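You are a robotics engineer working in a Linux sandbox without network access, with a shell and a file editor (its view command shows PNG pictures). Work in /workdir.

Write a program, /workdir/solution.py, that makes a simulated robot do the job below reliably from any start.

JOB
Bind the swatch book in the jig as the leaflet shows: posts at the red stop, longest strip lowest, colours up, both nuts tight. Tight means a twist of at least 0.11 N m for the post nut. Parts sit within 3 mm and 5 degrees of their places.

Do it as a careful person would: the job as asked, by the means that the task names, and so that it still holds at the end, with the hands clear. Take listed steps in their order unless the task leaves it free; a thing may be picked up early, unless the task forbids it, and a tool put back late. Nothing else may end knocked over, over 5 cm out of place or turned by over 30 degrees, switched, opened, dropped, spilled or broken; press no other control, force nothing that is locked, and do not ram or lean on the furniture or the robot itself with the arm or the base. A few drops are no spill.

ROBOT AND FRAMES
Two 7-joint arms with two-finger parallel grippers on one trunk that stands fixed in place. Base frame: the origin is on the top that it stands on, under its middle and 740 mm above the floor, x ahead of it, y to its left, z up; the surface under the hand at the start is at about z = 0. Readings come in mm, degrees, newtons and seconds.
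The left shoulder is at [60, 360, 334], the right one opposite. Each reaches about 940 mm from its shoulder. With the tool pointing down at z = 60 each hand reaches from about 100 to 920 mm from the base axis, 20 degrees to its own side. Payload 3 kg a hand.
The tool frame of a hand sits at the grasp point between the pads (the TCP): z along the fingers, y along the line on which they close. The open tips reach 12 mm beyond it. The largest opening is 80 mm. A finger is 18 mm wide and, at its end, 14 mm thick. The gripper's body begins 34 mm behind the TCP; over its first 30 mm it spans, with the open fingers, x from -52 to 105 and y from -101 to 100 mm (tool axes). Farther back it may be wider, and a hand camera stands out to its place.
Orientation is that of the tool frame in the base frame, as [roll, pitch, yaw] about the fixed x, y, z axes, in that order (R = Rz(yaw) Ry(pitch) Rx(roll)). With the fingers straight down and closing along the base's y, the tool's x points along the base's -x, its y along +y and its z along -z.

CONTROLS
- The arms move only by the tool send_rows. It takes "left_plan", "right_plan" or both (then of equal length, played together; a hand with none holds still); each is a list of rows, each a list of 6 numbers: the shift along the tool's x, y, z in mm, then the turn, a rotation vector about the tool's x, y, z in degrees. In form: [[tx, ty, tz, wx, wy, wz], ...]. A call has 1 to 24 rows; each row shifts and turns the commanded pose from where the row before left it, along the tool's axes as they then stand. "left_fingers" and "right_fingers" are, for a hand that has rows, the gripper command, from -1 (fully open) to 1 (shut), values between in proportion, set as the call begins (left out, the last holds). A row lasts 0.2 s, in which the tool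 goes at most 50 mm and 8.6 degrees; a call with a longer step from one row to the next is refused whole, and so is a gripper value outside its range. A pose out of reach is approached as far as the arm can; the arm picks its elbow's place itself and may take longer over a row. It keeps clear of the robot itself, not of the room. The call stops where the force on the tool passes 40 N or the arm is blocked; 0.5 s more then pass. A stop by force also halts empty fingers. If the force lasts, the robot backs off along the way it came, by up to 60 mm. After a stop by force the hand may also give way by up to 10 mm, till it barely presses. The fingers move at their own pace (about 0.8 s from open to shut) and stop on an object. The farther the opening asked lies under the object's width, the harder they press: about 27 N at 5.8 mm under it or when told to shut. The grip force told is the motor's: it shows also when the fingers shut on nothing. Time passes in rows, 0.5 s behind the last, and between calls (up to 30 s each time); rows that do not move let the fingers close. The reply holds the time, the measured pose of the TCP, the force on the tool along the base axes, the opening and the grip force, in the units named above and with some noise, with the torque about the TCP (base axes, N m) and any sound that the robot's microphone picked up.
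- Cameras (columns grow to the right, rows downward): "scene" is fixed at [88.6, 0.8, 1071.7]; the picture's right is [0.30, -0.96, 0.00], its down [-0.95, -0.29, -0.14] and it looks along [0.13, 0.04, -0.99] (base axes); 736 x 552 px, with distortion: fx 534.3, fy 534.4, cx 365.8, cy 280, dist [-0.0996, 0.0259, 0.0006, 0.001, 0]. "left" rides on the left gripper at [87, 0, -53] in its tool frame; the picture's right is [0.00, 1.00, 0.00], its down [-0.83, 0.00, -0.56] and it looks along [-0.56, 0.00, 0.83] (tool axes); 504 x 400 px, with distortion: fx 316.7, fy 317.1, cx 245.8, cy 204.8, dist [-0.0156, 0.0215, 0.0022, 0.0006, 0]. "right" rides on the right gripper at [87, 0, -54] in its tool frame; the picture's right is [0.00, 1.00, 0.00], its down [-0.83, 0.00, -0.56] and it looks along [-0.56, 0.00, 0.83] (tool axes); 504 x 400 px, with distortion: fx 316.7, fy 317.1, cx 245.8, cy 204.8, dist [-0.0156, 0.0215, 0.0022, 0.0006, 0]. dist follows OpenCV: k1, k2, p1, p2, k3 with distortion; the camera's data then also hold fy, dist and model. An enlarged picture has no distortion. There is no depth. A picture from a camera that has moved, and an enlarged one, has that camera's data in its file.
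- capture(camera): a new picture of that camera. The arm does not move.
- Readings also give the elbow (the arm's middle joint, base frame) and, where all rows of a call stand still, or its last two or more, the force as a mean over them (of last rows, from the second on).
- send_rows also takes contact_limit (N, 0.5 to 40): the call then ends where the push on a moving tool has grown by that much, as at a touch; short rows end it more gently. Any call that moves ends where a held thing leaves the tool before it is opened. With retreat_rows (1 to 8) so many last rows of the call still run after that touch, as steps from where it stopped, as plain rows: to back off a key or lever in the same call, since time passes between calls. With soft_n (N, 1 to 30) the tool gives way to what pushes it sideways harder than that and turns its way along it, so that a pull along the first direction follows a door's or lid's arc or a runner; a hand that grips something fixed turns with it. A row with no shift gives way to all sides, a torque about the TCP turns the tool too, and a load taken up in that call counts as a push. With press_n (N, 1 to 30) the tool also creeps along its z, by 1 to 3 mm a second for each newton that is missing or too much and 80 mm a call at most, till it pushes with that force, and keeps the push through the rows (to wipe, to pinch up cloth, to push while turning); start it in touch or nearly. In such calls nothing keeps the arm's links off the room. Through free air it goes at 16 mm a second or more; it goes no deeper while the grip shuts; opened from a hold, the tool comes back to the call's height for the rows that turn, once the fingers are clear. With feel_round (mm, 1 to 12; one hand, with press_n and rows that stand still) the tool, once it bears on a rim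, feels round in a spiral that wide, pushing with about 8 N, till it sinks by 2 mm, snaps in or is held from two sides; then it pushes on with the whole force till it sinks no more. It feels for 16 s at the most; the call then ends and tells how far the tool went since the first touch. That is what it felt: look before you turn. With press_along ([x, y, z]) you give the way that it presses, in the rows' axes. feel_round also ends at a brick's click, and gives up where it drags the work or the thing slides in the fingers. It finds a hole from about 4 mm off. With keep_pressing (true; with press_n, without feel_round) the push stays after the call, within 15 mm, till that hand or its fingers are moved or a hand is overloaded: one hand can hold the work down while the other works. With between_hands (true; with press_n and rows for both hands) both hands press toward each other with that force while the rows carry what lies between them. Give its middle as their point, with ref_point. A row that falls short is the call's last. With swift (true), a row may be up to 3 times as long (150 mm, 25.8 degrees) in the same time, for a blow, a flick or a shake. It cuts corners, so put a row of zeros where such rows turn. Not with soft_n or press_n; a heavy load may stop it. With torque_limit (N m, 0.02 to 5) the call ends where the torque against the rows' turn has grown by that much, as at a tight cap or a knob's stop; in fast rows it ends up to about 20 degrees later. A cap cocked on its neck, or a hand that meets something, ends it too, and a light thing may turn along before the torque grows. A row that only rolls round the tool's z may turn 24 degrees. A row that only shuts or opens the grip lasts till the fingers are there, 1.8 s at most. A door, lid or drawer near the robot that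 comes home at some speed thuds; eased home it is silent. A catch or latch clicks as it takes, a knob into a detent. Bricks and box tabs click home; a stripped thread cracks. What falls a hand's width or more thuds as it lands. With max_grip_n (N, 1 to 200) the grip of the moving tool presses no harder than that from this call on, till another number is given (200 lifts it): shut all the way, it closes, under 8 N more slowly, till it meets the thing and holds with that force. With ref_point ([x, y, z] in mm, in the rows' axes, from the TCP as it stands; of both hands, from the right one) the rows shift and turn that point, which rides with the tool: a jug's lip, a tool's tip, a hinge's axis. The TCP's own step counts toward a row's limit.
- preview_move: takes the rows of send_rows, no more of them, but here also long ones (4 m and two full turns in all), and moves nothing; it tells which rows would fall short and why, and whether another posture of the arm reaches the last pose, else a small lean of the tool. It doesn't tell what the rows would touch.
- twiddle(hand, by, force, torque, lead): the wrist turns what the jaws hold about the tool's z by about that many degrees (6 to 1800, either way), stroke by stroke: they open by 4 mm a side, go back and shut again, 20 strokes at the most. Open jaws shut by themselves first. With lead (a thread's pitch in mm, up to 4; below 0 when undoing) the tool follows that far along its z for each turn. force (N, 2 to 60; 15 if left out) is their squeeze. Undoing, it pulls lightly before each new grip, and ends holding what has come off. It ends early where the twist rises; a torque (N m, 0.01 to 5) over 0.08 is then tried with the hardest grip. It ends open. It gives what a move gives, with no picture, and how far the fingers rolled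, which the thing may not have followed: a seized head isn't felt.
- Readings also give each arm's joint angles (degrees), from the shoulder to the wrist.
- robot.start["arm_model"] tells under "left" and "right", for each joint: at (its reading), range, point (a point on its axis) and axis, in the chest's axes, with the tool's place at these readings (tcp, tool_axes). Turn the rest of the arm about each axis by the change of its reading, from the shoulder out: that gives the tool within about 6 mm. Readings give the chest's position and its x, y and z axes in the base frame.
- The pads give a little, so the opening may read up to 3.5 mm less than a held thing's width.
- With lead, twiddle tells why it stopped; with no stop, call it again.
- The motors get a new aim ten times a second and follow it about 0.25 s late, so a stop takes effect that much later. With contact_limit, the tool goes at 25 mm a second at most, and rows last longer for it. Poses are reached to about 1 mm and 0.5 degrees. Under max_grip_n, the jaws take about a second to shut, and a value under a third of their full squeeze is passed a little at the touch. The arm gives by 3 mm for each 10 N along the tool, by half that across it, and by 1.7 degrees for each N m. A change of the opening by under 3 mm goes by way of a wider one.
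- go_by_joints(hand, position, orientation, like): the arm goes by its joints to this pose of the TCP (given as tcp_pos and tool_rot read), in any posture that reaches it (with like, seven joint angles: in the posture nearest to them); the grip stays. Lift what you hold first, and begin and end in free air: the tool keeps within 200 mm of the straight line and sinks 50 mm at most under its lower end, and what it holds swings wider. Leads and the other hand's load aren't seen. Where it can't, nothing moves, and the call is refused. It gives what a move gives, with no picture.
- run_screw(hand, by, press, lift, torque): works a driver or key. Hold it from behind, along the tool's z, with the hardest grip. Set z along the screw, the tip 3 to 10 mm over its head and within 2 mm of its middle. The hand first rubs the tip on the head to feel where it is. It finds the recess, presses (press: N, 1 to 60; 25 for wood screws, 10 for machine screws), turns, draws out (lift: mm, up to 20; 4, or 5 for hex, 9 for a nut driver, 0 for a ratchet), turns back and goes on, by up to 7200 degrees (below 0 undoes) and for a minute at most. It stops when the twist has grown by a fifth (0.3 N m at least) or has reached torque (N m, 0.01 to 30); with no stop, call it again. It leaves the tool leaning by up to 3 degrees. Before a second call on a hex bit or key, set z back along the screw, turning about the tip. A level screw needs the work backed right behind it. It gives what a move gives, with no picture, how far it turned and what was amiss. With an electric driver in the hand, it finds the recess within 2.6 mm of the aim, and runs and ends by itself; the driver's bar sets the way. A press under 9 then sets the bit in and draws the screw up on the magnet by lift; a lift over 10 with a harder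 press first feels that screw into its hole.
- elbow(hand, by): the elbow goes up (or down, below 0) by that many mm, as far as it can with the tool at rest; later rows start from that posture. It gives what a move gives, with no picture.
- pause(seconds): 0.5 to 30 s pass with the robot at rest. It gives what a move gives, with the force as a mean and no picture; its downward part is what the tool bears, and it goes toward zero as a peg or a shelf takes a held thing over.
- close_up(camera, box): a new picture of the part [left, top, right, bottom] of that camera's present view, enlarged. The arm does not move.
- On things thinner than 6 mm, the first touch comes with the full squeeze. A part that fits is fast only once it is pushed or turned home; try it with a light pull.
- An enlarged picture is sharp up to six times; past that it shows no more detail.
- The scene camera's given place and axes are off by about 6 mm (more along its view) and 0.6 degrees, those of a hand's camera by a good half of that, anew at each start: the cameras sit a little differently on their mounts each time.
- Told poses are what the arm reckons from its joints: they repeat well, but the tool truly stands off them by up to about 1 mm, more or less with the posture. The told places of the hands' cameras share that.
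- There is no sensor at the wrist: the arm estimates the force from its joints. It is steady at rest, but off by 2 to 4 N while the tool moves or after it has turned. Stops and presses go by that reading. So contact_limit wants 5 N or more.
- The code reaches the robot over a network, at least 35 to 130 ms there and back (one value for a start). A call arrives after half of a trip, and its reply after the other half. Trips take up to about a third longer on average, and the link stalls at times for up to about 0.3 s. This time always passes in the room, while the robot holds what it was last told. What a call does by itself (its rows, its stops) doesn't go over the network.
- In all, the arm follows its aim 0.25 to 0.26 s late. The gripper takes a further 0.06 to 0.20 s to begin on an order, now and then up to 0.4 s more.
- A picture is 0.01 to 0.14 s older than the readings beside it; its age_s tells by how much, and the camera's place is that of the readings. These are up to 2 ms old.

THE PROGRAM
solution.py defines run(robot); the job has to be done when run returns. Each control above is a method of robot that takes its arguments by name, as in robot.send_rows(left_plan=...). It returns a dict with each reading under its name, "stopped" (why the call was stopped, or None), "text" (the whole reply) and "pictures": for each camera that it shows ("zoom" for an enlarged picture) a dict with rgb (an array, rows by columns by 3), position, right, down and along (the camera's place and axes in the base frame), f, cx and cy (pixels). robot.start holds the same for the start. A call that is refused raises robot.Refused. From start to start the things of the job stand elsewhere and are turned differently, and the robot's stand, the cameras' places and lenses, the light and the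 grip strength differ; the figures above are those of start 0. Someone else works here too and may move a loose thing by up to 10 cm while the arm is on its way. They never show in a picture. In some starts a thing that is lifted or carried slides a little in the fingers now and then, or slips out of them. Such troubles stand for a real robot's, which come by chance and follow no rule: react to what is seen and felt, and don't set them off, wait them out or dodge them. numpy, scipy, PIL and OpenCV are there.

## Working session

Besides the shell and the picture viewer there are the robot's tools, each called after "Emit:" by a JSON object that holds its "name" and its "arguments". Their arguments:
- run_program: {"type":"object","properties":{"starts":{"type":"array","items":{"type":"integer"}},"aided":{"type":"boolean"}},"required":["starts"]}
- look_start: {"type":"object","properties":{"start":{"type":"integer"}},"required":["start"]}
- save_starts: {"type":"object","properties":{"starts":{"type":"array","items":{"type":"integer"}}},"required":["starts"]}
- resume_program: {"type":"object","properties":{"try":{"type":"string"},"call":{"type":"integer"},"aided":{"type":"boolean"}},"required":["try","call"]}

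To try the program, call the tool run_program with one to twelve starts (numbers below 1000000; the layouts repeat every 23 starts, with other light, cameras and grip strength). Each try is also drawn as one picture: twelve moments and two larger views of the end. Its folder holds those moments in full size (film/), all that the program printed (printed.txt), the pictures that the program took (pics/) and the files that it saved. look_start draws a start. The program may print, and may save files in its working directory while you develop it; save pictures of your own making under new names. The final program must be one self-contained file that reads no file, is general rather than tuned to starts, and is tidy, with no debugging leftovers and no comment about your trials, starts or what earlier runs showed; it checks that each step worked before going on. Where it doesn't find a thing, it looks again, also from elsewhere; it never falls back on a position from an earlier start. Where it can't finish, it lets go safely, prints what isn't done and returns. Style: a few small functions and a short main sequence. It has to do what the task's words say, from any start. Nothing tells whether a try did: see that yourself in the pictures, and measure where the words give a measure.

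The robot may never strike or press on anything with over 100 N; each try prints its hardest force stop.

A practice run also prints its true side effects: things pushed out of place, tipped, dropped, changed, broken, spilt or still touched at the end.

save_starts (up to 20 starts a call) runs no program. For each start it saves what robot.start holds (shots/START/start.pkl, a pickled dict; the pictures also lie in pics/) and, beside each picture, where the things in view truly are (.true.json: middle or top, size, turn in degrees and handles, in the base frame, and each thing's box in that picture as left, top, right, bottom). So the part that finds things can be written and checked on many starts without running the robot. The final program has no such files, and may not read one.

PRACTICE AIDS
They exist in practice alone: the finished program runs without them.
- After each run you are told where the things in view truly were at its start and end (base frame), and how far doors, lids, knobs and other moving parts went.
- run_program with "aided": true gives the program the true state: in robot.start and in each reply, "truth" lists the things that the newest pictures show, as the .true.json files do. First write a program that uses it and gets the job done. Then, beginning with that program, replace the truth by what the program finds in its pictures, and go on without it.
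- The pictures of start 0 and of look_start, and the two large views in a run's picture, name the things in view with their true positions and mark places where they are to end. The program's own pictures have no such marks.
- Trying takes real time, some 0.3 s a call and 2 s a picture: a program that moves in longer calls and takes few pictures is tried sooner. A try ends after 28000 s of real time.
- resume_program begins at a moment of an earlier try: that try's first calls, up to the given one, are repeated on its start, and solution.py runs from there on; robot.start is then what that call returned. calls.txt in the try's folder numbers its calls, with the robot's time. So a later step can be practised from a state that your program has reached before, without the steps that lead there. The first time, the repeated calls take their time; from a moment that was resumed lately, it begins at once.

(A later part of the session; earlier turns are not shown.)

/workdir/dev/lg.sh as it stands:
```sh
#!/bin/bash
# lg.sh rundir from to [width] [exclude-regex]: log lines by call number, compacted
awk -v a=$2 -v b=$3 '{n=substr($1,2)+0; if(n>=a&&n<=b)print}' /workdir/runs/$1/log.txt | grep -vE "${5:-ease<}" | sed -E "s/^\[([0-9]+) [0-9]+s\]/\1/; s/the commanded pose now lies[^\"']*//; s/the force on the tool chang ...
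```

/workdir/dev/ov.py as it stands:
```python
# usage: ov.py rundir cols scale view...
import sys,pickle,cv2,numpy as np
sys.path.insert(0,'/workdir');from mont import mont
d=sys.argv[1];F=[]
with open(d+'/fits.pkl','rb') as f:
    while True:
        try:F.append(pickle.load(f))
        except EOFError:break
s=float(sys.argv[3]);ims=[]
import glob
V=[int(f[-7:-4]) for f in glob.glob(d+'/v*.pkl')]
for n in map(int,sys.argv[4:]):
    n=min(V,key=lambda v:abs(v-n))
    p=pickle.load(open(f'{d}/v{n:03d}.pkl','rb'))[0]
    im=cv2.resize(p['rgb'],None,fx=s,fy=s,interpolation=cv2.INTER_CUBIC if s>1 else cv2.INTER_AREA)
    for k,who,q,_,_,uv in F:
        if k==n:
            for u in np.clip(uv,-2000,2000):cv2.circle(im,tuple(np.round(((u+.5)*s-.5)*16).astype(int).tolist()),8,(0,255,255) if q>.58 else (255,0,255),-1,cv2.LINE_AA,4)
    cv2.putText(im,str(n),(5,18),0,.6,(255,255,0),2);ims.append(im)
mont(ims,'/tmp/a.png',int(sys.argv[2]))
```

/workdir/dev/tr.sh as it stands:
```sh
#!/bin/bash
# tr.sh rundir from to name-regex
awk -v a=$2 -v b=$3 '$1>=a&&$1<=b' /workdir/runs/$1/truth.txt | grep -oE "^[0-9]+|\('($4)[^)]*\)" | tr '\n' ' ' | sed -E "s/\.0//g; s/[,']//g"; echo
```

View /workdir/runs/020_start11/film.png

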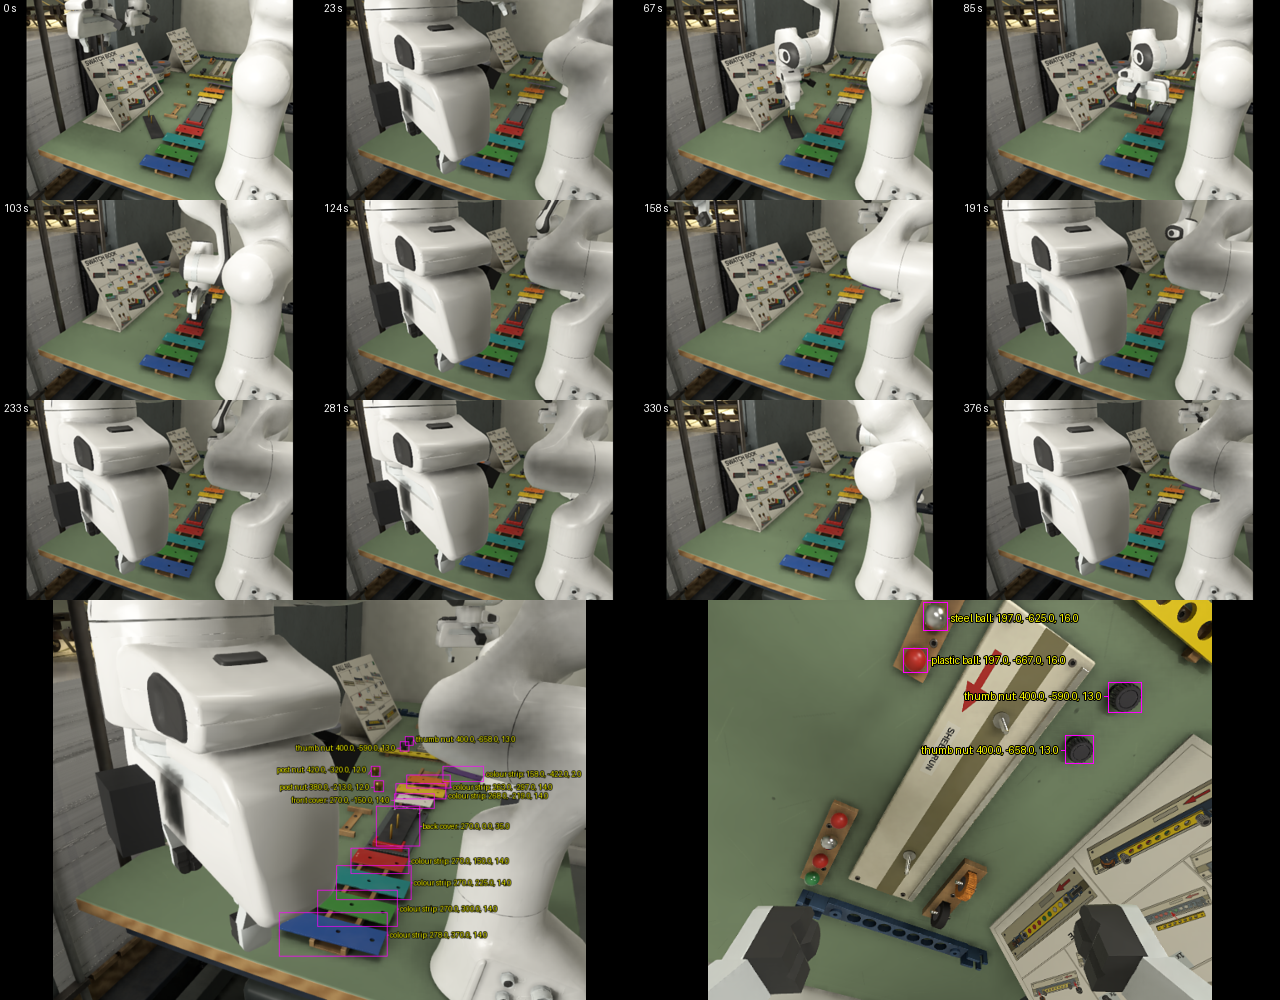

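```bash
cd /workdir && dev/tr.sh 020_start11 45 75 colo165; python dev/ov.py runs/020_start11 3 0.8 50 52 54 68 73 92
```

```text
50 (colo165 [238 -410 10] -9 20) 52 (colo165 [158 -422 2] -22 0) 54 (colo165 [158 -422 2] -22 0) 60 (colo165 [158 -422 2] -22 0) 62 (colo165 [158 -422 2] -22 0) 66 (colo165 [158 -422 2] -22 0) 68 (colo165 [158 -422 2] -22 0) 73 (colo165 [158 -422 2] -22 0) 
```

View /tmp/a.png

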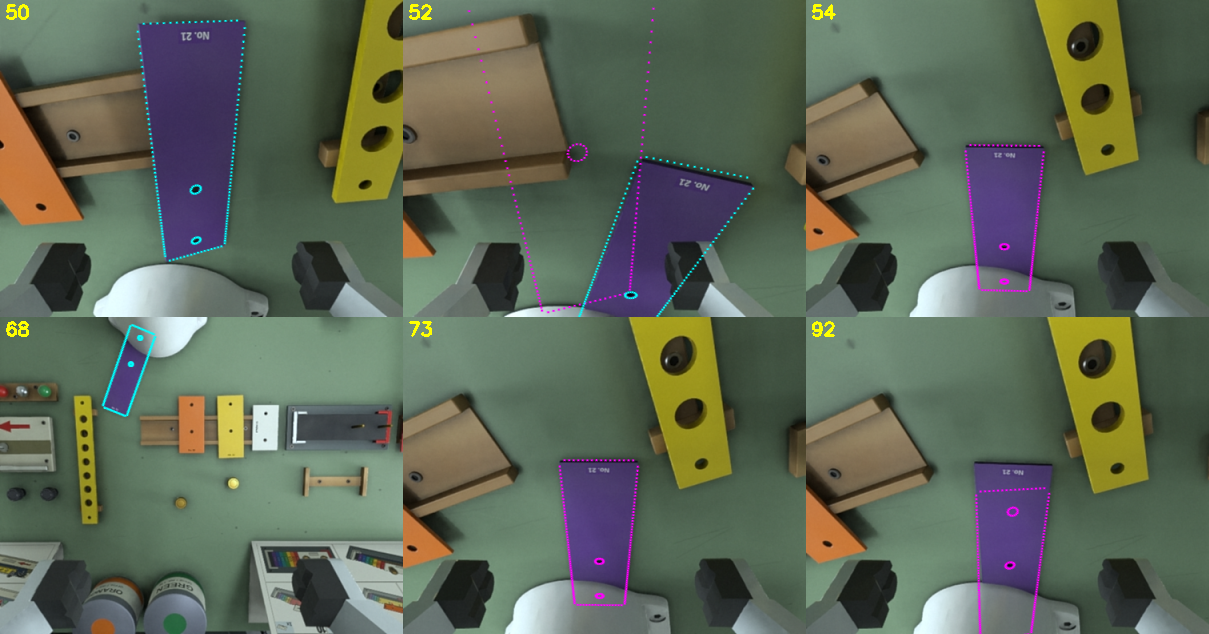

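```bash
cd /workdir && dev/lg.sh 020_start5 47 52 330 "ease<|find_part"; dev/lg.sh 020_start5 80 84 330 "ease<|find_part"; dev/lg.sh 020_start5 152 176 260 "ease<|find_part"; echo; dev/lg.sh 020_start10 73 112 200 "ease<|swing<|find_part"
```

```text
49 pick<fetch r [388.9 -400.9 12.2] [-180.0 0.2 7.0] w 55.9 q [117 -28 -142 155 -81 17 -135] {cl8} 
50 fingers<pick r [389.2 -400.2 12.5] [-179.8 0.2 7.0] w 53.2 q [117 -27 -142 155 -81 17 -135] [ 'stopped in row 1 (right hand): the force on the tool passed its limit at 40 N (the readings are from after the stop); the commanded pose is now the measured one'] STOP
51 fingers<pick r [389.2 -400.9 12.5] [180.0 0.1 7.0] w 48.9 q [117 -28 -142 155 -81 17 -134] [] 
52 pick<fetch r [388.9 -400.8 42.4] [180.0 0.1 7.0] w 48.9 q [110 -21 -133 160 -68 16 -145] [] 
82 pick<fetch l [394.5 372.8 12.3] [-180.0 0.2 179.6] w 55.9 q [-2 19 0 164 2 -3 -4] {cl8} [ 'stopped in row 6 (left hand): the force on the tool passed its limit at 40 N (the readings are from after the stop); the commanded pose is now the measured one'] STOP
83 fingers<pick l [394.6 372.9 12.3] [-180.0 0.2 179.6] w 48.9 q [-2 19 0 164 2 -3 -4] [] 
84 pick<fetch l [394.3 372.5 42.3] [-180.0 0.2 179.6] w 48.9 q [-2 11 0 166 2 3 -4] [] 
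152 FIT sight green strip view 152 [269.43 23.25 32.09 89.94 0.53] q 0.93 moved [-0.06 -0.12 1.07 -0.04 -0.53 0.13]
152 >> bind green strip -> None
152 ===== yellow strip
152 >> choose yellow strip -> (34.9 right0 (60.5 0 20 3 50.0 14.6))
153 glide<change_posture l [317.5 364.3 112.1] [179.7 0.0 43.7] w 79.9 q [65 17 -78 154 -140 -27 -4] [] 
154 glide<change_posture l [221.6 553.1 125.5] [179.5 0.3 128.8] w 79.9 q [28 22 -91 157 -134 -32 24] [] 
155 swing<change_posture l [328.0 628.8 100.3] [165.1 -5.6 129.6] w 79.9 q [-12 6 -45 161 -66 -4 -41] [] 
156 swing<change_posture l [286.3 629.3 134.2] [179.9 0.0 126.9] w 79.9 q [-49 -9 -1 165 0 24 -103] [] 
157 glide<travel l [240.6 672.2 301.0] [-180.0 0.0 -119.9] w 79.9 q [-73 -32 12 154 8 58 -6] [] 
158 glide<change_posture r [286.5 -629.4 135.0] [180.0 0.1 -127.0] w 79.9 q [10 -19 -69 163 -38 30 -76] [] 
159 swing<straighten r [286.4 -629.8 135.3] [180.0 0.2 -127.0] w 79.9 q [-48 -9 -2 165 -1 24 -103] [] 
160 swing<change_posture r [349.7 -625.3 121.9] [-161.4 -5.1 -129.7] w 79.9 q [-14 3 -41 159 -76 -2 -30] [] 
161 swing<change_posture r [220.3 -552.8 125.5] [-179.8 0.2 -128.7] w 79.9 q [25 15 -86 154 -147 -28 38] [] 
162 glide<travel r [279.6 -239.8 92.0] [-178.7 -17.7 -8.6] w 79.9 q [127 13 -96 162 -157 -5 18] ["SHORT: row 19 (row 19: the arm would meet the robot's body; short by 3.0 mm and 1.0 degrees)" ] 
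163 lift<glide r [279.7 -239.8 92.1] [-178.7 -17.6 -8.8] w 79.9 q [127 13 -96 162 -157 -5 18] [] 
164 swing<straighten r [241.6 -221.8 67.9] [-176.2 -9.6 -9.2] w 79.9 q [67 2 -45 168 -130 0 -18] [ "stopped (right hand): the arm was blocked (arm near the robot's body); the commanded pose is now the measured one"] STOP
165 glide<travel r [241.5 -221.8 68.0] [-176.2 -9.6 -9.2] w 79.9 q [67 2 -45 168 -131 0 -18] ['SHORT: row 1 (row 1: joint 4 at its end (1 is at the shoulder); short by 11.0 mm and 0.0 degrees)'  "stopped in row 1 (right hand): the arm was blocked (arm near the
166 lift<glide r [223.0 -241.9 74.6] [-178.0 -10.8 10.6] w 79.9 q [45 -3 -27 172 -139 1 -34] ['SHORT: row 2 (row 2: joint 4 at its end (1 is at the shoulder); short by 11.0 mm and 0.0 degrees)'  'stopped in row 3 (right hand): the arm was blocked; the commande
167 swing<straighten r [223.4 -241.0 74.2] [-178.0 -10.7 10.6] w 79.9 q [46 -3 -27 172 -139 1 -33] [] 
168 glide<travel r [265.1 -225.3 90.8] [-178.8 -19.0 -0.1] w 79.9 q [2 -8 20 172 -126 4 -32] [] 
169 swing<straighten r [265.6 -225.2 91.1] [-178.8 -19.0 -0.1] w 79.9 q [17 -8 3 173 -123 6 -37] [] 
170 FIT sight yellow strip view 170 [266.59 -220.33 14.8 -179.09 0.18] q 1.00 moved [1.59 -4.06 2.53 1.23 0.79 0.51]
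170 >> choose yellow strip -> (15.1 left0 (84.5 180 0 3 50.0 7.0))
171 glide<change_posture r [292.1 -252.7 95.0] [-178.8 -16.5 -16.3] w 79.9 q [-18 -10 29 174 -102 2 -50] ["SHORT: row 5 (row 5: the arm would meet the robot's body; short by 13.0 mm and 5.0 degrees)" ] 
172 lift<glide r [292.0 -252.7 95.2] [-178.8 -16.5 -16.2] w 79.9 q [-18 -10 29 174 -102 2 -50] [] 
173 swing<straighten r [292.1 -252.9 94.8] [-178.7 -16.2 -16.1] w 79.9 q [124 14 -104 165 -133 -7 -10] [] 
174 glide<change_posture r [219.1 -552.8 126.9] [-179.7 -0.1 -128.8] w 79.9 q [29 22 -92 157 -135 -32 25] [] 
175 swing<change_posture r [328.6 -628.3 99.9] [-164.8 -5.5 -129.6] w 79.9 q [-12 7 -45 161 -69 -4 -38] [] 
176 swing<change_posture r [285.9 -629.6 134.6] [179.8 -0.1 -127.2] w 79.9 q [-49 -9 -1 165 -1 24 -102] [] 

73 FIT sight purple strip view 73 [270.04 106.8 23.65 89.71 0.28] q 0.68 moved [0.16 -0.35 1.48 0.26 0.11 0.12]
73 >> bind purple strip -> None
73 ===== blue strip
73 >> choose blue strip -> (11.6 left0 (85.0 0 0 7 50.0 2.0))
74 glide<travel r [347.7 -514.2 245.6] [179.9 0.0 160.2] w 79.9 q [-6 -36 -24 164 -18 51 5] 
75 glide<travel r [240.9 -671.7 302.5] [179.9 0.3 120.4] w 79.9 q [-28 -37 -31 154 -20 60 16] 
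76 glide<change_posture l [286.4 629.2 134.7] [-179.9 0.1 -117.1] w 79.9 q [-35 -9 -16 165 -6 24 17] 
79 glide<travel l [222.0 512.8 90.2] [174.4 1.1 2.1] w 79.9 q [-96 15 57 155 157 -23 -16] 
80 FIT sight blue strip view 80 [214.52 515.25 9.47 -177.96 16.94] q 0.99 moved [-0.47 -3.6 0.07 11.13 1.1 -0.18]
80 >> choose blue strip -> (66.0 left1 (77.0 0 0 7 50.0 1.2))
81 pick<fetch l [214.8 516.2 41.8] [176.7 -0.3 2.3] w 56.1 q [-71 18 35 158 140 -12 5] 
82 FIT sight blue strip view 82 [214.77 517.27 11.62 0.92 19.98] q 0.13 moved [-0.33 -1.6 1.64 -1.62 -4.75 178.86]
82 >> pick left1 blue strip -> None
82 >> choose blue strip -> (9.5 left1 (93.0 180 0 7 50.0 2.8))
83 glide<travel l [250.9 536.1 89.8] [178.9 0.1 -125.1] w 79.9 q [-101 23 73 157 124 -28 -102] 
84 glide<travel l [255.2 534.9 89.2] [179.6 0.0 -167.2] w 79.9 q [-101 23 73 156 124 -28 -144] 
86 FIT sight blue strip view 86 [240.68 531.87 3.03 -167.26 0.41] q 1.00 moved [-0.71 0.61 -0.09 0.53 -0.22 -0.08]
86 >> choose blue strip -> (7.9 left1 (93.0 180 0 7 50.0 2.8))
87 pick<fetch l [256.4 536.0 39.6] [-179.4 -0.1 -167.0] w 56.1 q [-60 21 29 151 139 -14 -160] 
88 FIT sight blue strip view 88 [240.75 532.17 2.58 -167.15 0.29] q 0.99 moved [-0.14 -0.29 -0.82 -0.11 0.31 0.11]
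93 pick<fetch l [255.4 535.5 14.9] [-179.4 -0.1 -167.6] w 56.1 q [-48 24 18 151 134 -9 -153] {cl8} ["stopped in row 6 (left hand): LIMIT; "] STOP
94 pick<fetch l [257.1 536.1 39.8] [179.9 -0.1 -167.2] w 56.1 q [-59 20 29 152 136 -14 -156] 
94 >> pick left1 blue strip -> None
94 >> choose blue strip -> (14.0 left1 (53.0 0 0 7 50.0 1.2))
95 glide<travel l [240.1 546.8 89.8] [179.4 -0.2 -9.1] w 79.9 q [-85 14 46 151 154 -22 -24] 
96 glide<travel l [217.3 526.5 89.8] [179.5 -0.3 12.9] w 79.9 q [-91 10 52 156 157 -19 -5] 
97 FIT sight blue strip view 97 [239.9 532.59 2.38 -167.2 0.17] q 1.00 moved [0.73 -0.61 -0.89 -0.4 -0.03 -0.06]
97 >> choose blue strip -> (12.4 left1 (53.0 0 0 7 50.0 1.2))
98 pick<fetch l [216.0 527.2 39.4] [179.8 0.2 12.9] w 56.1 q [-58 16 25 159 134 -9 24] 
99 FIT sight blue strip view 99 [239.66 532.44 2.4 -167.25 0.2 ] q 1.00 moved [0.27 0.1 -0.79 -0.05 -0.07 -0.05]
104 pick<fetch l [216.0 527.2 12.6] [-179.7 -0.3 12.8] w 56.1 q [-35 20 3 158 135 -2 26] {cl8} ["stopped in row 6 (left hand): LIMIT; "] STOP
105 fingers<pick l [216.0 527.0 12.5] [-179.8 -0.4 12.9] w 48.8 q [-35 20 3 158 135 -2 26] 
106 pick<fetch l [216.2 526.8 42.1] [-179.7 -0.3 12.8] w 48.8 q [-57 15 26 160 132 -9 28] 
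107 FIT in_hand blue strip view 107 [240.05 532.29 32.15 -167.53 0.23] q 0.94 moved [-0.22 -0.04 -0.52 0.5 0.17 -0.18]
107 >> pick left1 blue strip -> [24.42 -0.02 10.07 0.33 179.46]
108 glide<travel l [323.7 182.1 86.0] [-179.4 -0.2 -90.0] w 48.8 q [-16 28 62 145 126 -32 2] 
110 FIT in_hand blue strip view 110 [323.33 157.09 76.33 89.87 0.26] q 0.93 moved [-0.25 0.04 0.02 -0.31 -0.16 0.01]
110 FIT note_book view 110 [270.76 101.05 18.79 89.66 0. ] q 0.77 moved [-0.08 -1.11 -0.21 0. -0. 0.06]
110 >> look_at_book left1 blue strip -> [24.68 0.02 10.05 0.33 179.59]
```

```bash
cd /workdir && dev/lg.sh 020_start10 339 372 270 "ease<|find_part"
```

```text
339 FIT sight first nut view 339 [270.34 172.97 43.47 -0. 0.01] q 0.85 moved [-0.16 0.23 0.54 -0.01 -0.01 -0. ]
339 >> bind first nut -> None
339 ===== second nut
339 >> choose second nut -> (3.2 right0 (11.7 150 0 -5 23.4 0))
340 glide<travel r [415.6 -246.6 90.2] [-180.0 -0.1 -30.1] w 79.5 q [-15 4 31 161 -8 16 -126] 
341 FIT sight second nut view 341 [428.93 -251.57 11.7 152.03 90. ] q 0.73 moved [11.53 -5.55 11.73 -111.65 27.81 111.65]
341 >> choose second nut -> (72.2 right0 (11.7 180 -20 -5 23.4 0))
342 glide<travel r [410.6 -241.4 91.1] [179.9 18.3 166.7] w 79.5 q [36 13 4 153 98 -16 -47] 
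343 glide<travel r [409.6 -240.8 90.4] [179.7 19.8 151.9] w 79.5 q [38 17 4 148 111 -21 -45] 
344 FIT sight second nut view 344 [415.82 -245.23 0.16 0. 0. ] q 0.87 moved [-2.86 0.9 0.06 0. -0. 0. ]
344 >> choose second nut -> (2.3 right0 (11.7 330 0 -5 23.4 0))
345 pick<fetch r [415.9 -245.7 45.3] [-179.6 0.1 149.9] w 36.0 q [-3 32 29 129 145 -27 -96] 
346 FIT sight second nut view 346 [416.75 -245.12 0.29 -0. 0. ] q 0.83 moved [0.93 0.11 0.13 -0. 0. -0. ]
351 pick<fetch r [417.0 -245.2 16.8] [179.7 0.1 149.9] w 36.0 q [0 35 26 128 142 -24 -93] {cl8} 
352 fingers<pick r [417.0 -245.2 16.8] [179.7 0.2 149.9] w 23.1 q [0 35 26 128 142 -24 -93] 
353 pick<fetch r [416.4 -245.4 47.4] [179.7 0.2 149.9] w 23.1 q [-5 32 30 129 144 -27 -95] 
354 FIT in_hand second nut view 354 [416.27 -245.2 31.05 -0. 0.01] q 0.86 moved [0.12 0.12 0.16 -0. -0. -0. ]
354 >> pick right0 second nut -> [0.27 0.02 16.35 -30.1 179.63]
355 lift<glide r [416.7 -245.3 89.5] [179.7 0.1 149.8] w 23.1 q [-12 27 37 130 148 -32 -100] 
356 swing<straighten r [416.8 -245.3 89.4] [179.7 0.2 149.9] w 23.1 q [-14 28 40 130 146 -32 -97] 
357 REFUSED gj noway
358 REFUSED gj noway
359 REFUSED gj noway
360 REFUSED gj noway
361 glide<travel r [338.9 -52.7 89.0] [179.2 0.3 165.6] w 23.1 q [34 29 18 120 164 -33 -102] ['SHORT: row 9 (row 9: joint 5 6 at its end (1 is at the shoulder); short by 23.0 mm and 2.0 degrees)'] 
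362 lift<glide r [339.1 -53.0 89.8] [179.2 0.3 165.6] w 23.1 q [34 29 18 120 164 -33 -102] 
363 swing<straighten r [339.1 -53.0 89.7] [179.2 0.3 165.6] w 23.1 q [34 29 18 120 164 -33 -102] 
364 glide<travel r [330.4 -35.6 87.9] [178.5 0.6 167.1] w 23.1 q [36 30 19 118 163 -33 -101] ['SHORT: row 3 (row 3: joint 5 6 at its end (1 is at the shoulder); short by 11.0 mm and 1.0 degrees)'] 
365 lift<glide r [330.0 -35.2 90.0] [178.5 0.6 167.1] w 23.1 q [36 29 19 119 163 -33 -101] 
366 swing<straighten r [329.9 -35.2 89.9] [178.5 0.6 167.1] w 23.1 q [36 29 19 119 163 -33 -101] 
367 glide<travel r [322.7 -19.7 88.7] [177.9 0.9 168.6] w 23.1 q [38 30 19 117 162 -33 -99] ['SHORT: row 3 (row 3: joint 5 6 at its end (1 is at the shoulder); short by 10.0 mm and 1.0 degrees)'] 
368 glide<change_posture r [219.2 -166.1 126.1] [179.9 -0.2 -141.5] w 23.1 q [-14 8 71 152 163 -26 -147] 
369 swing<change_posture r [298.1 -170.7 118.8] [-175.5 11.5 -142.5] w 23.1 q [-2 5 57 154 138 -18 -123] 
370 swing<change_posture r [350.5 -143.7 128.6] [-178.1 19.9 -142.6] w 23.1 q [8 3 46 155 114 -10 -100] 
371 swing<change_posture r [366.2 -104.3 138.7] [175.7 21.4 -142.2] w 23.1 q [12 0 41 159 81 -1 -66] 
372 swing<change_posture r [350.1 -76.1 144.3] [171.2 16.4 -141.9] w 23.1 q [25 -3 27 161 55 8 -41] 
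```

```bash
cd /workdir && dev/lg.sh 020_start8 255 345 190 "ease<|swing<|find_part|glide<change|fingers<|lift<" | head -80; dev/tr.sh 020_start8 255 345 colo110
```

```text
255 FIT sight yellow strip view 255 [270.48 426.28 35.62 89.42 0.31] q 0.90 moved [0.17 -1.32 1.62 -0.17 -0.26 -0.79]
255 >> bind yellow strip -> None
255 ===== orange strip
255 >> choose orange strip -> (13.3 left-1 (95.0 0 0 7 50.0 4.4))
256 glide<travel l [310.3 100.4 91.0] [179.2 0.6 -0.3] w 79.9 q [70 24 -31 132 -153 -30 17] 
257 FIT sight orange strip view 257 [269.9 99.69 14.91 -179.86 0.32] q 1.00 moved [0.29 1.12 -0.64 -0.69 0.98 0.36]
257 >> choose orange strip -> (11.8 left-1 (95.0 0 0 7 50.0 4.4))
258 pick<fetch l [309.7 100.1 48.2] [179.8 -0.2 0.3] w 55.9 q [66 29 -27 131 -149 -25 14] 
259 FIT sight orange strip view 259 [269.4 99.87 15.24 -179.79 0.2 ] q 0.94 moved [0.5 -0.18 0.33 -0.08 -0.1 0.07]
264 pick<fetch l [309.2 100.3 24.5] [179.9 -0.1 0.3] w 55.9 q [62 32 -24 131 -146 -22 11] {cl8} ["stopped in row 6 (left hand): LIMIT; "] STOP
266 pick<fetch l [309.4 100.4 54.3] [180.0 -0.1 0.2] w 48.9 q [67 29 -28 132 -149 -26 14] 
267 FIT in_hand orange strip view 267 [268.79 100.29 44.4 -179.83 0.33] q 0.97 moved [0.9 -0.45 -0.73 -0.25 0.06 0.06]
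267 >> pick left-1 orange strip -> [-40.62 -0.03 9.83 0.03 179.73]
267 >> free_spot left-1 orange strip -> [380. 40. 3. 180. 0.]
275 glide<travel l [420.6 39.9 20.9] [179.6 0.0 0.0] w 48.9 q [42 27 0 138 2 14 -140] 
276 set_down<deliver l [421.1 39.4 14.0] [179.8 1.0 0.0] w 48.9 q [41 28 0 137 2 15 -141] {cl8} 
278 >> set_down left0 orange strip -> None
280 FIT sight orange strip view 280 [381.54 39.16 2.8 -179.72 0.27] q 1.00 moved [-1.54 0.84 -0.2 0.27 -0.05 0.28]
280 >> choose orange strip -> (12.3 left0 (47.0 0 0 7 50.0 0.4))
281 glide<travel l [373.4 39.5 90.2] [179.7 0.3 0.0] w 79.9 q [46 12 0 147 1 21 -136] 
282 FIT sight orange strip view 282 [381.72 39.56 2.89 -179.67 0.39] q 1.00 moved [-0.19 -0.41 -0.27 0.07 -0.14 0.05]
282 >> choose orange strip -> (12.3 left0 (47.0 0 0 7 50.0 0.4))
283 pick<fetch l [374.4 40.0 39.4] [179.7 0.3 0.5] w 55.9 q [45 21 1 145 1 14 -135] 
284 FIT sight orange strip view 284 [381.37 39.61 2.93 -179.69 0.09] q 1.00 moved [0.35 -0.05 -0.39 -0.42 0.23 -0.02]
289 pick<fetch l [373.6 39.8 12.7] [-180.0 -0.1 0.5] w 55.9 q [46 26 0 144 0 10 -134] {cl8} 
292 pick<fetch l [373.3 39.6 42.8] [-179.9 0.0 0.5] w 48.9 q [45 20 0 146 -1 14 -133] [] 
293 FIT in_hand orange strip view 293 [380.93 39.93 33.19 -179.33 0.1 ] q 1.00 moved [0.04 -0.12 0.12 0.19 -0.01 0.26]
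293 >> pick left0 orange strip -> [7.63 -0.25 9.62 -0.17 179.8 ]
300 glide<travel l [317.0 347.9 104.5] [-179.9 0.1 -142.9] w 0.0 q [-47 12 57 152 154 -23 -109] [ 'stopped in row 14 (left hand): the held thing left the tool; the commanded pose is now the 
300 >> look_at_book left1 orange strip -> None
302 FIT sight orange strip view 302 [270.06 431.03 36.03 89.47 0.52] q 0.82 moved [-0.58 -0.91 -0.97 0.52 0.01 -0.73]
302 >> choose orange strip -> (14.5 left1 (31.0 0 0 7 50.0 2.0))
306 glide<travel l [341.2 358.3 90.0] [170.0 -7.0 -126.4] w 79.4 q [14 -6 -14 169 -4 28 56] [] 
307 FIT sight orange strip view 307 [325.05 338.85 22.73 52.22 12.6 ] q 1.00 moved [-0.65 -0.14 0.6 0.07 0.36 -0.24]
307 >> choose orange strip -> (14.2 left0 (31.0 0 0 7 50.0 2.0))
308 pick<fetch l [346.1 358.9 51.4] [169.9 -7.9 -126.4] w 55.6 q [15 5 -14 167 5 21 49] [] 
309 FIT sight orange strip view 309 [325.19 338.72 22.58 52.26 12.55] q 1.00 moved [-0. -0.21 -0.12 0.12 -0.23 0.05]
314 pick<fetch l [343.0 358.2 32.4] [170.0 -7.4 -126.1] w 55.6 q [14 10 -11 166 10 16 47] {cl8} [ "stopped in row 4 (left hand): LIMIT; "] STOP
315 pick<fetch l [344.9 358.1 51.9] [169.9 -7.7 -126.6] w 55.6 q [16 5 -14 167 5 21 50] [] 
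315 >> pick left0 orange strip -> None
315 >> choose orange strip -> (18.8 left0 (31.0 180 0 7 50.0 2.0))
316 glide<travel l [373.5 357.6 89.6] [-171.6 6.3 68.2] w 79.4 q [19 -2 -19 165 4 27 -117] [] 
317 glide<travel l [341.1 358.4 90.2] [-169.8 7.4 53.6] w 79.4 q [18 -6 -19 169 -4 29 -124] [] 
318 FIT sight orange strip view 318 [325.28 339.4 22.57 52.26 12.57] q 0.93 moved [0.6 0.34 0. 0.35 -0.46 0.04]
318 >> choose orange strip -> (17.3 left0 (31.0 180 0 7 50.0 2.0))
319 pick<fetch l [346.8 357.9 51.4] [-169.5 6.9 53.6] w 55.6 q [20 6 -18 167 4 20 -129] [] 
320 FIT sight orange strip view 320 [324.79 339.01 22.64 52.24 12.23] q 1.00 moved [-0.61 0.15 -0.03 -0.49 0.11 -0.07]
325 pick<fetch l [342.0 358.3 32.1] [-170.6 6.9 53.5] w 55.6 q [17 10 -14 167 12 15 -135] {cl8} [ "stopped in row 5 (left hand): LIMIT; "] STOP
326 pick<fetch l [346.6 358.1 51.8] [-168.9 7.2 53.6] w 55.6 q [20 6 -18 166 4 22 -129] [] 
326 >> pick left0 orange strip -> None
326 >> choose orange strip -> (24.3 left0 (31.0 180 0 7 50.0 2.0))
327 glide<travel l [340.3 357.9 89.9] [-170.2 7.0 53.4] w 79.4 q [19 -6 -20 169 -5 28 -123] [] 
328 FIT sight orange strip view 328 [325.05 339.22 22.74 52.2 12.42] q 0.94 moved [0.3 -0.06 0.15 0.3 -0.09 -0.01]
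328 >> choose orange strip -> (24.4 left0 (31.0 180 0 7 50.0 2.0))
329 pick<fetch l [345.6 358.6 52.0] [-169.6 7.4 53.6] w 55.6 q [21 5 -19 167 5 21 -130] [] 
330 FIT sight orange strip view 330 [324.94 338.86 22.6 52.31 12.25] q 1.00 moved [-0.33 -0.15 -0.16 -0.27 0.09 0.07]
335 pick<fetch l [341.7 357.6 32.3] [-170.2 6.6 53.5] w 55.6 q [19 10 -15 167 11 15 -134] {cl8} [ "stopped in row 5 (left hand): LIMIT; "] STOP
336 pick<fetch l [345.4 358.5 51.8] [-170.0 7.1 53.4] w 55.6 q [21 5 -19 167 5 20 -130] [] 
336 >> pick left0 orange strip -> None
336 >> choose orange strip -> (30.6 left0 (31.0 0 0 7 50.0 2.0))
337 glide<travel l [373.5 358.6 89.7] [171.6 -6.2 -141.2] w 79.4 q [14 -2 -14 165 -7 27 45] [] 
338 glide<travel l [341.0 358.8 90.1] [169.6 -7.2 -126.3] w 79.4 q [13 -6 -14 169 -4 29 56] [] 
339 FIT sight orange strip view 339 [325.1 339.04 22.61 52.27 12.57] q 1.00 moved [0.23 -0.01 0.05 0.04 0.48 -0.03]
339 >> choose orange strip -> (29.2 left0 (31.0 0 0 7 50.0 2.0))
340 pick<fetch l [345.8 357.9 51.9] [169.9 -7.9 -126.4] w 55.6 q [15 5 -13 167 5 21 50] [] 
341 FIT sight orange strip view 341 [324.93 339.15 22.67 52.22 12.47] q 1.00 moved [-0.02 0.2 0.02 -0.07 -0.08 -0.06]
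255 (colo110 [270 100 14] 0 0) 257 (colo110 [270 100 14] 0 0) 259 (colo110 [270 100 14] 0 0) 267 (colo110 [270 100 43] 0 0) 280 (colo110 [382 39 2] 0 0) 282 (colo110 [382 39 2] 0 0) 284 (colo110 [382 39 2] 0 0) 293 (colo110 [381 40 31] 0 0) 302 (colo110 [325 339 21] -127 12) 307 (colo110 [325 339 21] -127 12) 309 (colo110 [325 339 21] -127 12) 318 (colo110 [325 339 21] -127 12) 320 (colo110 [325 339 21] -127 12) 328 (colo110 [325 339 21] -127 12) 330 (colo110 [325 339 21] -127 12) 339 (colo110 [325 339 21] -127 12) 341 (colo110 [325 339 21] -127 12) 
```

```bash
cd /workdir && dev/lg.sh 020_start8 378 432 210 "ease<|swing<|find_part|glide<change|fingers<|lift<" | head -70; dev/tr.sh 020_start8 378 432 colo99
```

```text
378 FIT sight orange strip view 378 [270.37 431.13 38.51 89.78 0.44] q 0.88 moved [-1.09 0.42 1.6 -0.07 0.44 -0.32]
378 >> bind orange strip -> None
378 ===== red strip
378 >> choose red strip -> (1035.0 left1 (49.5 180 0 7 50.0 0.2))
379 glide<travel l [167.4 523.1 89.5] [-180.0 -0.2 60.9] w 79.9 q [-106 5 55 162 165 -16 25] [] 
380 glide<travel l [167.5 523.1 89.5] [-180.0 -0.2 60.8] w 79.9 q [-106 5 55 162 165 -16 25] [] 
381 FIT sight red strip view 381 [152.19 492.68 3.82 -178.76 1.77] q 0.66 moved [-3.59 1.69 0.52 0.63 1.38 0.68]
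381 >> choose red strip -> (1034.8 left1 (49.5 0 0 7 50.0 0.2))
381 >> choose red strip -> (1034.8 left1 (49.5 0 0 7 50.0 0.2))
381 >> choose red strip -> (1034.8 left1 (49.5 0 0 7 50.0 0.2))
381 >> choose red strip -> (1034.8 left1 (49.5 0 0 7 50.0 0.2))
381 >> choose red strip -> (1034.8 left1 (49.5 0 0 7 50.0 0.2))
381 >> choose red strip -> (37.0 left1 (89.5 0 0 3 50.0 8.2))
381 >> choose red strip -> (1034.8 left1 (49.5 0 0 7 50.0 0.2))
381 >> clearing red strip -> (red strip [10. 0.04 0. -0. 0. ])
382 glide<travel l [152.4 492.0 27.1] [179.7 0.0 61.2] w 16.5 q [-30 14 -6 168 144 3 62] [] 
383 slide<make_room l [150.8 493.4 15.7] [-179.9 -0.1 61.2] w 16.5 q [-26 18 -10 167 147 5 58] {cl6} [ "stopped in row 8 (left hand): LIMIT; "] STOP
384 slide<make_room l [161.5 493.1 15.4] [-179.9 -0.1 61.2] w 16.5 q [-26 18 -8 166 147 4 60] {'press_n': 7} [] 
385 >> slide red strip -> None
385 >> make_room red strip -> None
385 >> choose red strip -> (37.0 left1 (89.5 0 0 3 50.0 8.2))
386 glide<travel l [202.4 494.3 89.1] [179.1 -1.1 1.4] w 79.7 q [-122 16 93 167 131 -19 20] [] 
388 FIT sight red strip view 388 [156.44 490.69 2.57 -179.63 0.25] q 1.00 moved [5.84 1.87 -1.92 -1.09 -1.08 -0.89]
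388 >> choose red strip -> (1034.4 left1 (49.5 0 0 7 50.0 0.2))
389 glide<travel l [176.2 517.1 89.7] [-180.0 -0.1 60.2] w 79.7 q [-102 5 55 162 165 -16 27] [] 
390 FIT sight red strip view 390 [156.73 490.57 2.27 -179.7 0.49] q 1.00 moved [-0.29 0.12 -0.97 -0.55 -0.08 -0.07]
390 >> choose red strip -> (1034.8 left1 (49.5 0 0 7 50.0 0.2))
390 >> choose red strip -> (1034.8 left1 (49.5 0 0 7 50.0 0.2))
390 >> choose red strip -> (1034.8 left1 (49.5 0 0 7 50.0 0.2))
390 >> choose red strip -> (1034.8 left1 (49.5 0 0 7 50.0 0.2))
390 >> choose red strip -> (1034.8 left1 (49.5 0 0 7 50.0 0.2))
390 >> choose red strip -> (1034.8 left1 (49.5 0 0 7 50.0 0.2))
390 >> choose red strip -> (1034.8 left1 (49.5 0 0 7 50.0 0.2))
390 >> choose red strip -> (1034.8 left1 (49.5 0 0 7 50.0 0.2))
390 >> choose red strip -> (1034.8 left1 (49.5 0 0 7 50.0 0.2))
390 >> choose red strip -> (1034.8 left1 (49.5 0 0 7 50.0 0.2))
390 >> choose red strip -> (1034.8 left1 (49.5 0 0 7 50.0 0.2))
390 >> choose red strip -> (1034.8 left1 (49.5 0 0 7 50.0 0.2))
390 >> choose red strip -> (1034.8 left1 (49.5 0 0 7 50.0 0.2))
390 >> choose red strip -> (11.1 left1 (41.5 0 0 7 50.0 0.6))
390 >> choose red strip -> (1034.9 left1 (49.5 0 0 7 50.0 0.2))
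390 >> clearing red strip -> (red strip [-0.33 80. 0. -0. 0. ])
391 glide<travel l [156.7 490.6 25.4] [179.8 0.1 60.5] w 15.7 q [-28 14 -6 168 144 3 62] [] 
392 slide<make_room l [156.6 490.4 15.4] [179.8 0.1 60.5] w 15.7 q [-26 17 -9 167 146 5 60] {cl6} [ "stopped in row 7 (left hand): LIMIT; "] STOP
393 slide<make_room l [157.0 498.4 15.4] [179.8 0.1 60.5] w 15.7 q [-28 18 -8 166 144 5 61] {'press_n': 7} [ 'stopped in row 8 (left hand): the force on the tool passed its limit at 40 N (the readings are from 
394 >> slide red strip -> None
394 >> make_room red strip -> None
394 >> choose red strip -> (11.1 left1 (41.5 0 0 7 50.0 0.6))
395 glide<travel l [148.3 570.4 89.2] [-179.6 -0.3 0.5] w 79.7 q [-134 18 81 162 127 -23 -2] [] 
397 FIT sight red strip view 397 [155.08 570.51 2.36 1.85 3.73] q 0.15 moved [1.33 0.06 -0.96 1.74 6.33 -178.36]
397 >> choose red strip -> (1034.4 left1 (49.5 0 0 7 50.0 0.2))
398 glide<travel l [172.4 519.3 89.4] [-179.8 -0.3 61.1] w 79.7 q [-103 5 54 162 165 -15 27] [] 
399 FIT sight red strip view 399 [157.4 498.96 3.66 -178.56 1.69] q 0.81 moved [1.06 -0.18 -0.65 0.76 0.67 0.62]
399 >> choose red strip -> (1034.8 left1 (49.5 0 0 7 50.0 0.2))
399 >> choose red strip -> (1034.8 left1 (49.5 0 0 7 50.0 0.2))
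399 >> choose red strip -> (1034.8 left1 (49.5 0 0 7 50.0 0.2))
399 >> choose red strip -> (1034.8 left1 (49.5 0 0 7 50.0 0.2))
399 >> choose red strip -> (1034.8 left1 (49.5 0 0 7 50.0 0.2))
399 >> choose red strip -> (1034.8 left1 (49.5 0 0 7 50.0 0.2))
399 >> choose red strip -> (37.0 left1 (89.5 0 0 3 50.0 8.2))
399 >> choose red strip -> (36.3 left1 (89.5 0 0 3 50.0 8.2))
399 >> choose red strip -> (34.1 left1 (89.5 0 0 3 50.0 8.2))
399 >> clearing red strip -> (red strip [7.04 7.1 0. -0. 0. ])
400 glide<travel l [157.1 499.1 26.9] [179.8 0.0 61.4] w 16.5 q [-32 14 -5 167 142 2 63] [] 
401 slide<make_room l [157.4 499.4 15.4] [179.9 0.0 61.4] w 16.5 q [-28 18 -8 166 145 4 61] {cl6} [ "stopped in row 8 (left hand): LIMIT; "] STOP
402 slide<make_room l [163.5 504.8 15.3] [-180.0 0.2 61.3] w 16.2 q [-30 18 -6 165 143 3 62] {'press_n': 7} [] 
403 >> slide red strip -> None
403 >> make_room red strip -> None
403 >> choose red strip -> (34.1 left1 (89.5 0 0 3 50.0 8.2))
404 glide<travel l [203.1 507.2 89.1] [178.9 -1.6 1.6] w 79.9 q [-121 16 89 165 132 -19 14] [] 
378 (colo99 [152 491 2] 0 0) 381 (colo99 [152 491 2] 0 0) 388 (colo99 [157 491 2] 0 0) 390 (colo99 [157 491 2] 0 0) 397 (colo99 [157 497 2] 0 0) 399 (colo99 [157 497 2] 0 0) 406 (colo99 [161 502 2] 0 0) 408 (colo99 [161 502 2] 0 0) 423 (colo99 [161 549 2] -2 0) 426 (colo99 [161 549 2] -2 0) 428 (colo99 [161 549 2] -2 0) 
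```

```bash
cd /workdir && dev/lg.sh 020_start1 135 156 190 "ease<|swing<|find_part|glide<change|fingers<|lift<"; echo; dev/lg.sh 020_start3 46 110 190 "ease<|swing<|find_part|glide<change|fingers<|lift<"; dev/tr.sh 020_start3 46 110 colo165
```

```text
135 FIT sight teal strip view 135 [269.59 17.35 28.06 89.82 0.47] q 0.85 moved [0.35 -0.47 0.13 -0.38 0.28 -0.36]
135 >> bind teal strip -> None
135 ===== green strip
135 >> choose green strip -> (15.8 left0 (50.0 0 0 3 50.0 4.8))
139 glide<travel l [252.8 300.1 89.6] [179.9 0.8 0.4] w 80.0 q [72 8 -64 161 -154 -18 -17] 
140 FIT sight green strip view 140 [269.81 300.11 15. -179.74 0.31] q 0.99 moved [-0.53 0.13 -0.57 -0.21 1.01 -0.16]
140 >> choose green strip -> (15.7 left-1 (26.0 0 0 7 50.0 3.2))
141 pick<fetch l [229.5 300.6 47.6] [-179.9 -0.3 0.5] w 56.0 q [19 9 -18 168 -136 -4 -43] 
142 FIT sight green strip view 142 [269.07 300.34 14.26 -179.74 0.09] q 0.99 moved [0.74 -0.23 -0.73 -0.03 -0.35 -0. ]
147 pick<fetch l [228.2 299.5 19.3] [179.9 0.0 0.2] w 56.0 q [-2 17 4 165 -144 2 -34] {cl8} 
149 pick<fetch l [228.6 299.6 49.4] [-179.8 0.2 0.1] w 49.4 q [25 9 -25 169 -133 -5 -46] 
150 FIT in_hand green strip view 150 [269.69 300.02 44.95 -179.63 0.48] q 0.91 moved [-0.62 0.42 0.78 0.55 0.15 0.11]
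150 >> pick left-1 green strip -> [41.11 -0.34 4.31 -0.26 179.26]
150 >> free_spot left-1 green strip -> [420. 300. 3. 180. 0.]
151 glide<travel l [379.8 300.2 21.4] [-179.4 0.3 -0.1] w 49.4 q [35 31 -34 140 -128 -21 -45] 
152 set_down<deliver l [378.4 299.8 13.1] [-179.4 0.3 0.0] w 49.4 q [33 32 -32 141 -127 -20 -47] {cl8} 
154 >> set_down left-1 green strip -> None
156 FIT sight green strip view 156 [419.79 300.02 2.08 -179.61 0.48] q 0.99 moved [0.21 -0.02 -0.92 0.47 -0.13 0.39]
156 >> choose green strip -> (4.3 left-1 (50.0 180 0 7 50.0 0.8))

46 FIT sight back cover view 46 [269.88 400.71 19.6 89.26 1.11] q 0.78 moved [0.83 -0. 0.92 0.83 -0.75 -0.74]
46 >> bind back cover -> None
46 ===== purple strip
46 >> choose purple strip -> (63.2 left1 (74.5 0 0 7 50.0 0.6))
51 glide<travel l [327.8 -14.7 89.9] [-176.9 0.6 19.5] w 80.0 q [49 14 5 143 -4 27 -103] 
52 FIT sight purple strip view 52 [333.3 -13.07 9.51 -160.59 15. ] q 0.97 moved [2.13 0.39 0.36 -1.1 0.67 0.05]
52 >> choose purple strip -> (62.3 left0 (74.5 0 0 7 50.0 0.6))
53 pick<fetch l [325.5 -16.5 40.4] [-176.7 -0.6 19.1] w 56.0 q [51 22 3 141 -8 20 -99] 
54 FIT sight purple strip view 54 [331.97 -13.74 8.58 -160.65 14.77] q 0.88 moved [1.49 0.54 -1.26 0.22 -0.21 -0.06]
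59 pick<fetch l [324.4 -16.5 22.1] [-176.8 -0.2 19.6] w 56.0 q [50 25 3 141 -9 18 -99] {cl8} ["stopped in row 4 (left hand): LIMIT; "] STOP
60 pick<fetch l [325.9 -17.2 41.3] [-177.0 -0.3 19.1] w 56.0 q [50 22 4 141 -8 20 -99] 
60 >> pick left0 purple strip -> None
60 >> choose purple strip -> (65.1 left0 (90.5 180 0 7 50.0 2.1))
61 glide<travel l [337.6 -11.5 90.1] [177.9 0.3 176.9] w 80.0 q [73 15 -18 143 8 24 46] 
62 glide<travel l [339.3 -11.0 90.1] [177.1 0.2 -160.6] w 80.0 q [79 16 -24 142 12 27 65] 
63 FIT sight purple strip view 63 [332.89 -13.85 9.25 -160.75 14.72] q 0.98 moved [-0.83 0.47 -0.19 0.06 -0.6 -0.09]
63 >> choose purple strip -> (63.7 left0 (90.5 180 0 7 50.0 2.1))
64 pick<fetch l [341.2 -12.1 40.9] [176.7 -0.1 -160.7] w 56.0 q [74 24 -18 140 18 22 60] 
65 FIT sight purple strip view 65 [333.39 -13.75 9.47 -160.91 14.9 ] q 0.91 moved [-0.51 0.15 -0.31 -0.18 0.04 -0.15]
70 pick<fetch l [340.9 -11.2 14.4] [177.1 -0.1 -160.7] w 55.4 q [72 28 -15 139 21 18 57] {cl8} 
72 pick<fetch l [340.4 -10.6 43.0] [177.0 -0.4 -160.8] w 48.0 q [74 23 -18 140 18 22 59] 
73 FIT in_hand purple strip view 73 [333.21 -13.35 37.76 -160.79 14.31] q 0.91 moved [-0.14 0.3 -0.9 0.8 -0.01 0.16]
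73 >> pick left0 purple strip -> [7.66 -0.51 5.27 179.88 168.7 ]
73 >> free_spot left0 purple strip -> [160. -20. 3. 90. 0.]
74 glide<travel l [162.3 -27.8 27.6] [-168.8 -0.1 90.1] w 48.0 q [66 20 9 150 30 16 -44] 
75 set_down<deliver l [161.6 -27.9 20.8] [-168.7 0.3 89.6] w 48.0 q [65 21 10 150 31 14 -46] {cl8} 
77 >> set_down left0 purple strip -> None
79 FIT sight purple strip view 79 [159.96 -19.93 2.92 89.58 0.16] q 1.00 moved [0.07 0.04 -0.08 0.08 -0.14 -0.42]
79 >> choose purple strip -> (14.6 left0 (50.5 180 0 7 50.0 1.9))
80 glide<travel l [160.1 12.3 90.6] [179.9 -0.1 89.9] w 80.0 q [71 2 3 163 -1 15 -16] 
81 FIT sight purple strip view 81 [159.98 -19.96 2.6 89.65 0.16] q 0.98 moved [-0.03 -0.02 -0.64 -0.15 -0.01 0.07]
81 >> choose purple strip -> (14.5 left0 (50.5 180 0 7 50.0 1.9))
82 pick<fetch l [160.0 11.6 38.7] [-180.0 -0.2 89.3] w 56.0 q [74 14 0 160 -1 6 -16] 
83 FIT sight purple strip view 83 [159.85 -20.02 2.66 89.58 0.27] q 1.00 moved [-0.06 0.13 -0.58 0.18 -0.09 -0.08]
88 pick<fetch l [160.3 12.6 12.4] [180.0 -0.1 89.8] w 56.0 q [74 20 0 159 -1 1 -16] {cl8} 
90 pick<fetch l [160.3 11.9 41.8] [-180.0 -0.1 89.9] w 48.6 q [73 13 0 161 -1 6 -16] 
91 FIT in_hand purple strip view 91 [160. -20.96 32.14 89.7 0.45] q 0.90 moved [-0.24 -0.2 -0.65 0.01 -0.19 0.03]
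91 >> pick left0 purple strip -> [-32.87 -0.24 9.6 -179.8 179.64]
92 >> look_at_book left0 purple strip -> None
94 FIT sight purple strip view 94 [269.87 405.39 21.68 89.99 0. ] q 0.00 moved [0. 0. 0. 0. 0. 0.]
94 >> choose purple strip -> (14.5 left0 (50.5 180 0 7 50.0 1.9))
95 glide<travel l [174.6 39.0 89.9] [178.2 -0.7 82.3] w 79.7 q [67 0 2 166 -8 14 -20] 
96 FIT sight purple strip view 96 [169.51 5.78 2.57 82.62 0.26] q 0.98 moved [-1.75 0.65 -2.42 2.19 0.66 0.25]
96 >> choose purple strip -> (13.6 left0 (50.5 180 0 7 50.0 1.9))
97 pick<fetch l [173.6 37.4 39.5] [179.9 -0.1 82.7] w 55.7 q [68 12 1 164 -5 4 -23] 
98 FIT sight purple strip view 98 [169.38 5.47 2.86 82.63 0.21] q 1.00 moved [-0.33 0.08 -0.47 -0.12 -0.02 0. ]
103 pick<fetch l [174.0 36.7 12.4] [-179.9 0.0 82.9] w 55.7 q [69 19 0 162 -5 -1 -22] {cl8} ["stopped in row 6 (left hand): LIMIT; "] STOP
105 pick<fetch l [173.9 37.3 42.3] [-180.0 -0.2 82.9] w 50.2 q [68 12 1 164 -5 4 -23] 
105 >> pick left0 purple strip -> None
105 >> choose purple strip -> (15.7 left0 (90.5 0 0 7 50.0 2.1))
106 >> choose purple strip -> (17.7 left0 (34.5 180 0 7 50.0 3.5))
107 glide<travel l [175.3 53.6 89.4] [179.8 -0.4 82.9] w 80.0 q [64 -2 6 169 -1 13 -27] 
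108 FIT sight purple strip view 108 [169.94 9.03 2.52 82.94 0.59] q 0.95 moved [3.6 -0.09 -0.81 0.47 -0.04 0.31]
108 >> choose purple strip -> (17.7 left0 (34.5 180 0 7 50.0 3.5))
109 pick<fetch l [176.2 57.0 39.8] [-179.3 -0.1 82.5] w 56.0 q [65 11 3 167 -1 2 -28] 
110 FIT sight purple strip view 110 [170.1 8.82 2.6 82.89 0.23] q 1.00 moved [-0.2 -0.2 -0.97 -0.53 0.02 -0.04]
46 (colo165 [333 -13 8] 19 15) 52 (colo165 [333 -13 8] 19 15) 54 (colo165 [333 -13 8] 19 15) 63 (colo165 [333 -13 8] 19 15) 65 (colo165 [333 -13 8] 19 15) 73 (colo165 [333 -13 37] 19 14) 79 (colo165 [160 -20 2] -90 0) 81 (colo165 [160 -20 2] -90 0) 83 (colo165 [160 -20 2] -90 0) 91 (colo165 [160 -21 31] -90 0) 94 (colo165 [170 6 2] -97 0) 96 (colo165 [170 6 2] -97 0) 98 (colo165 [170 6 2] -97 0) 108 (colo165 [170 9 2] -97 0) 110 (colo165 [170 9 2] -97 0) 
```

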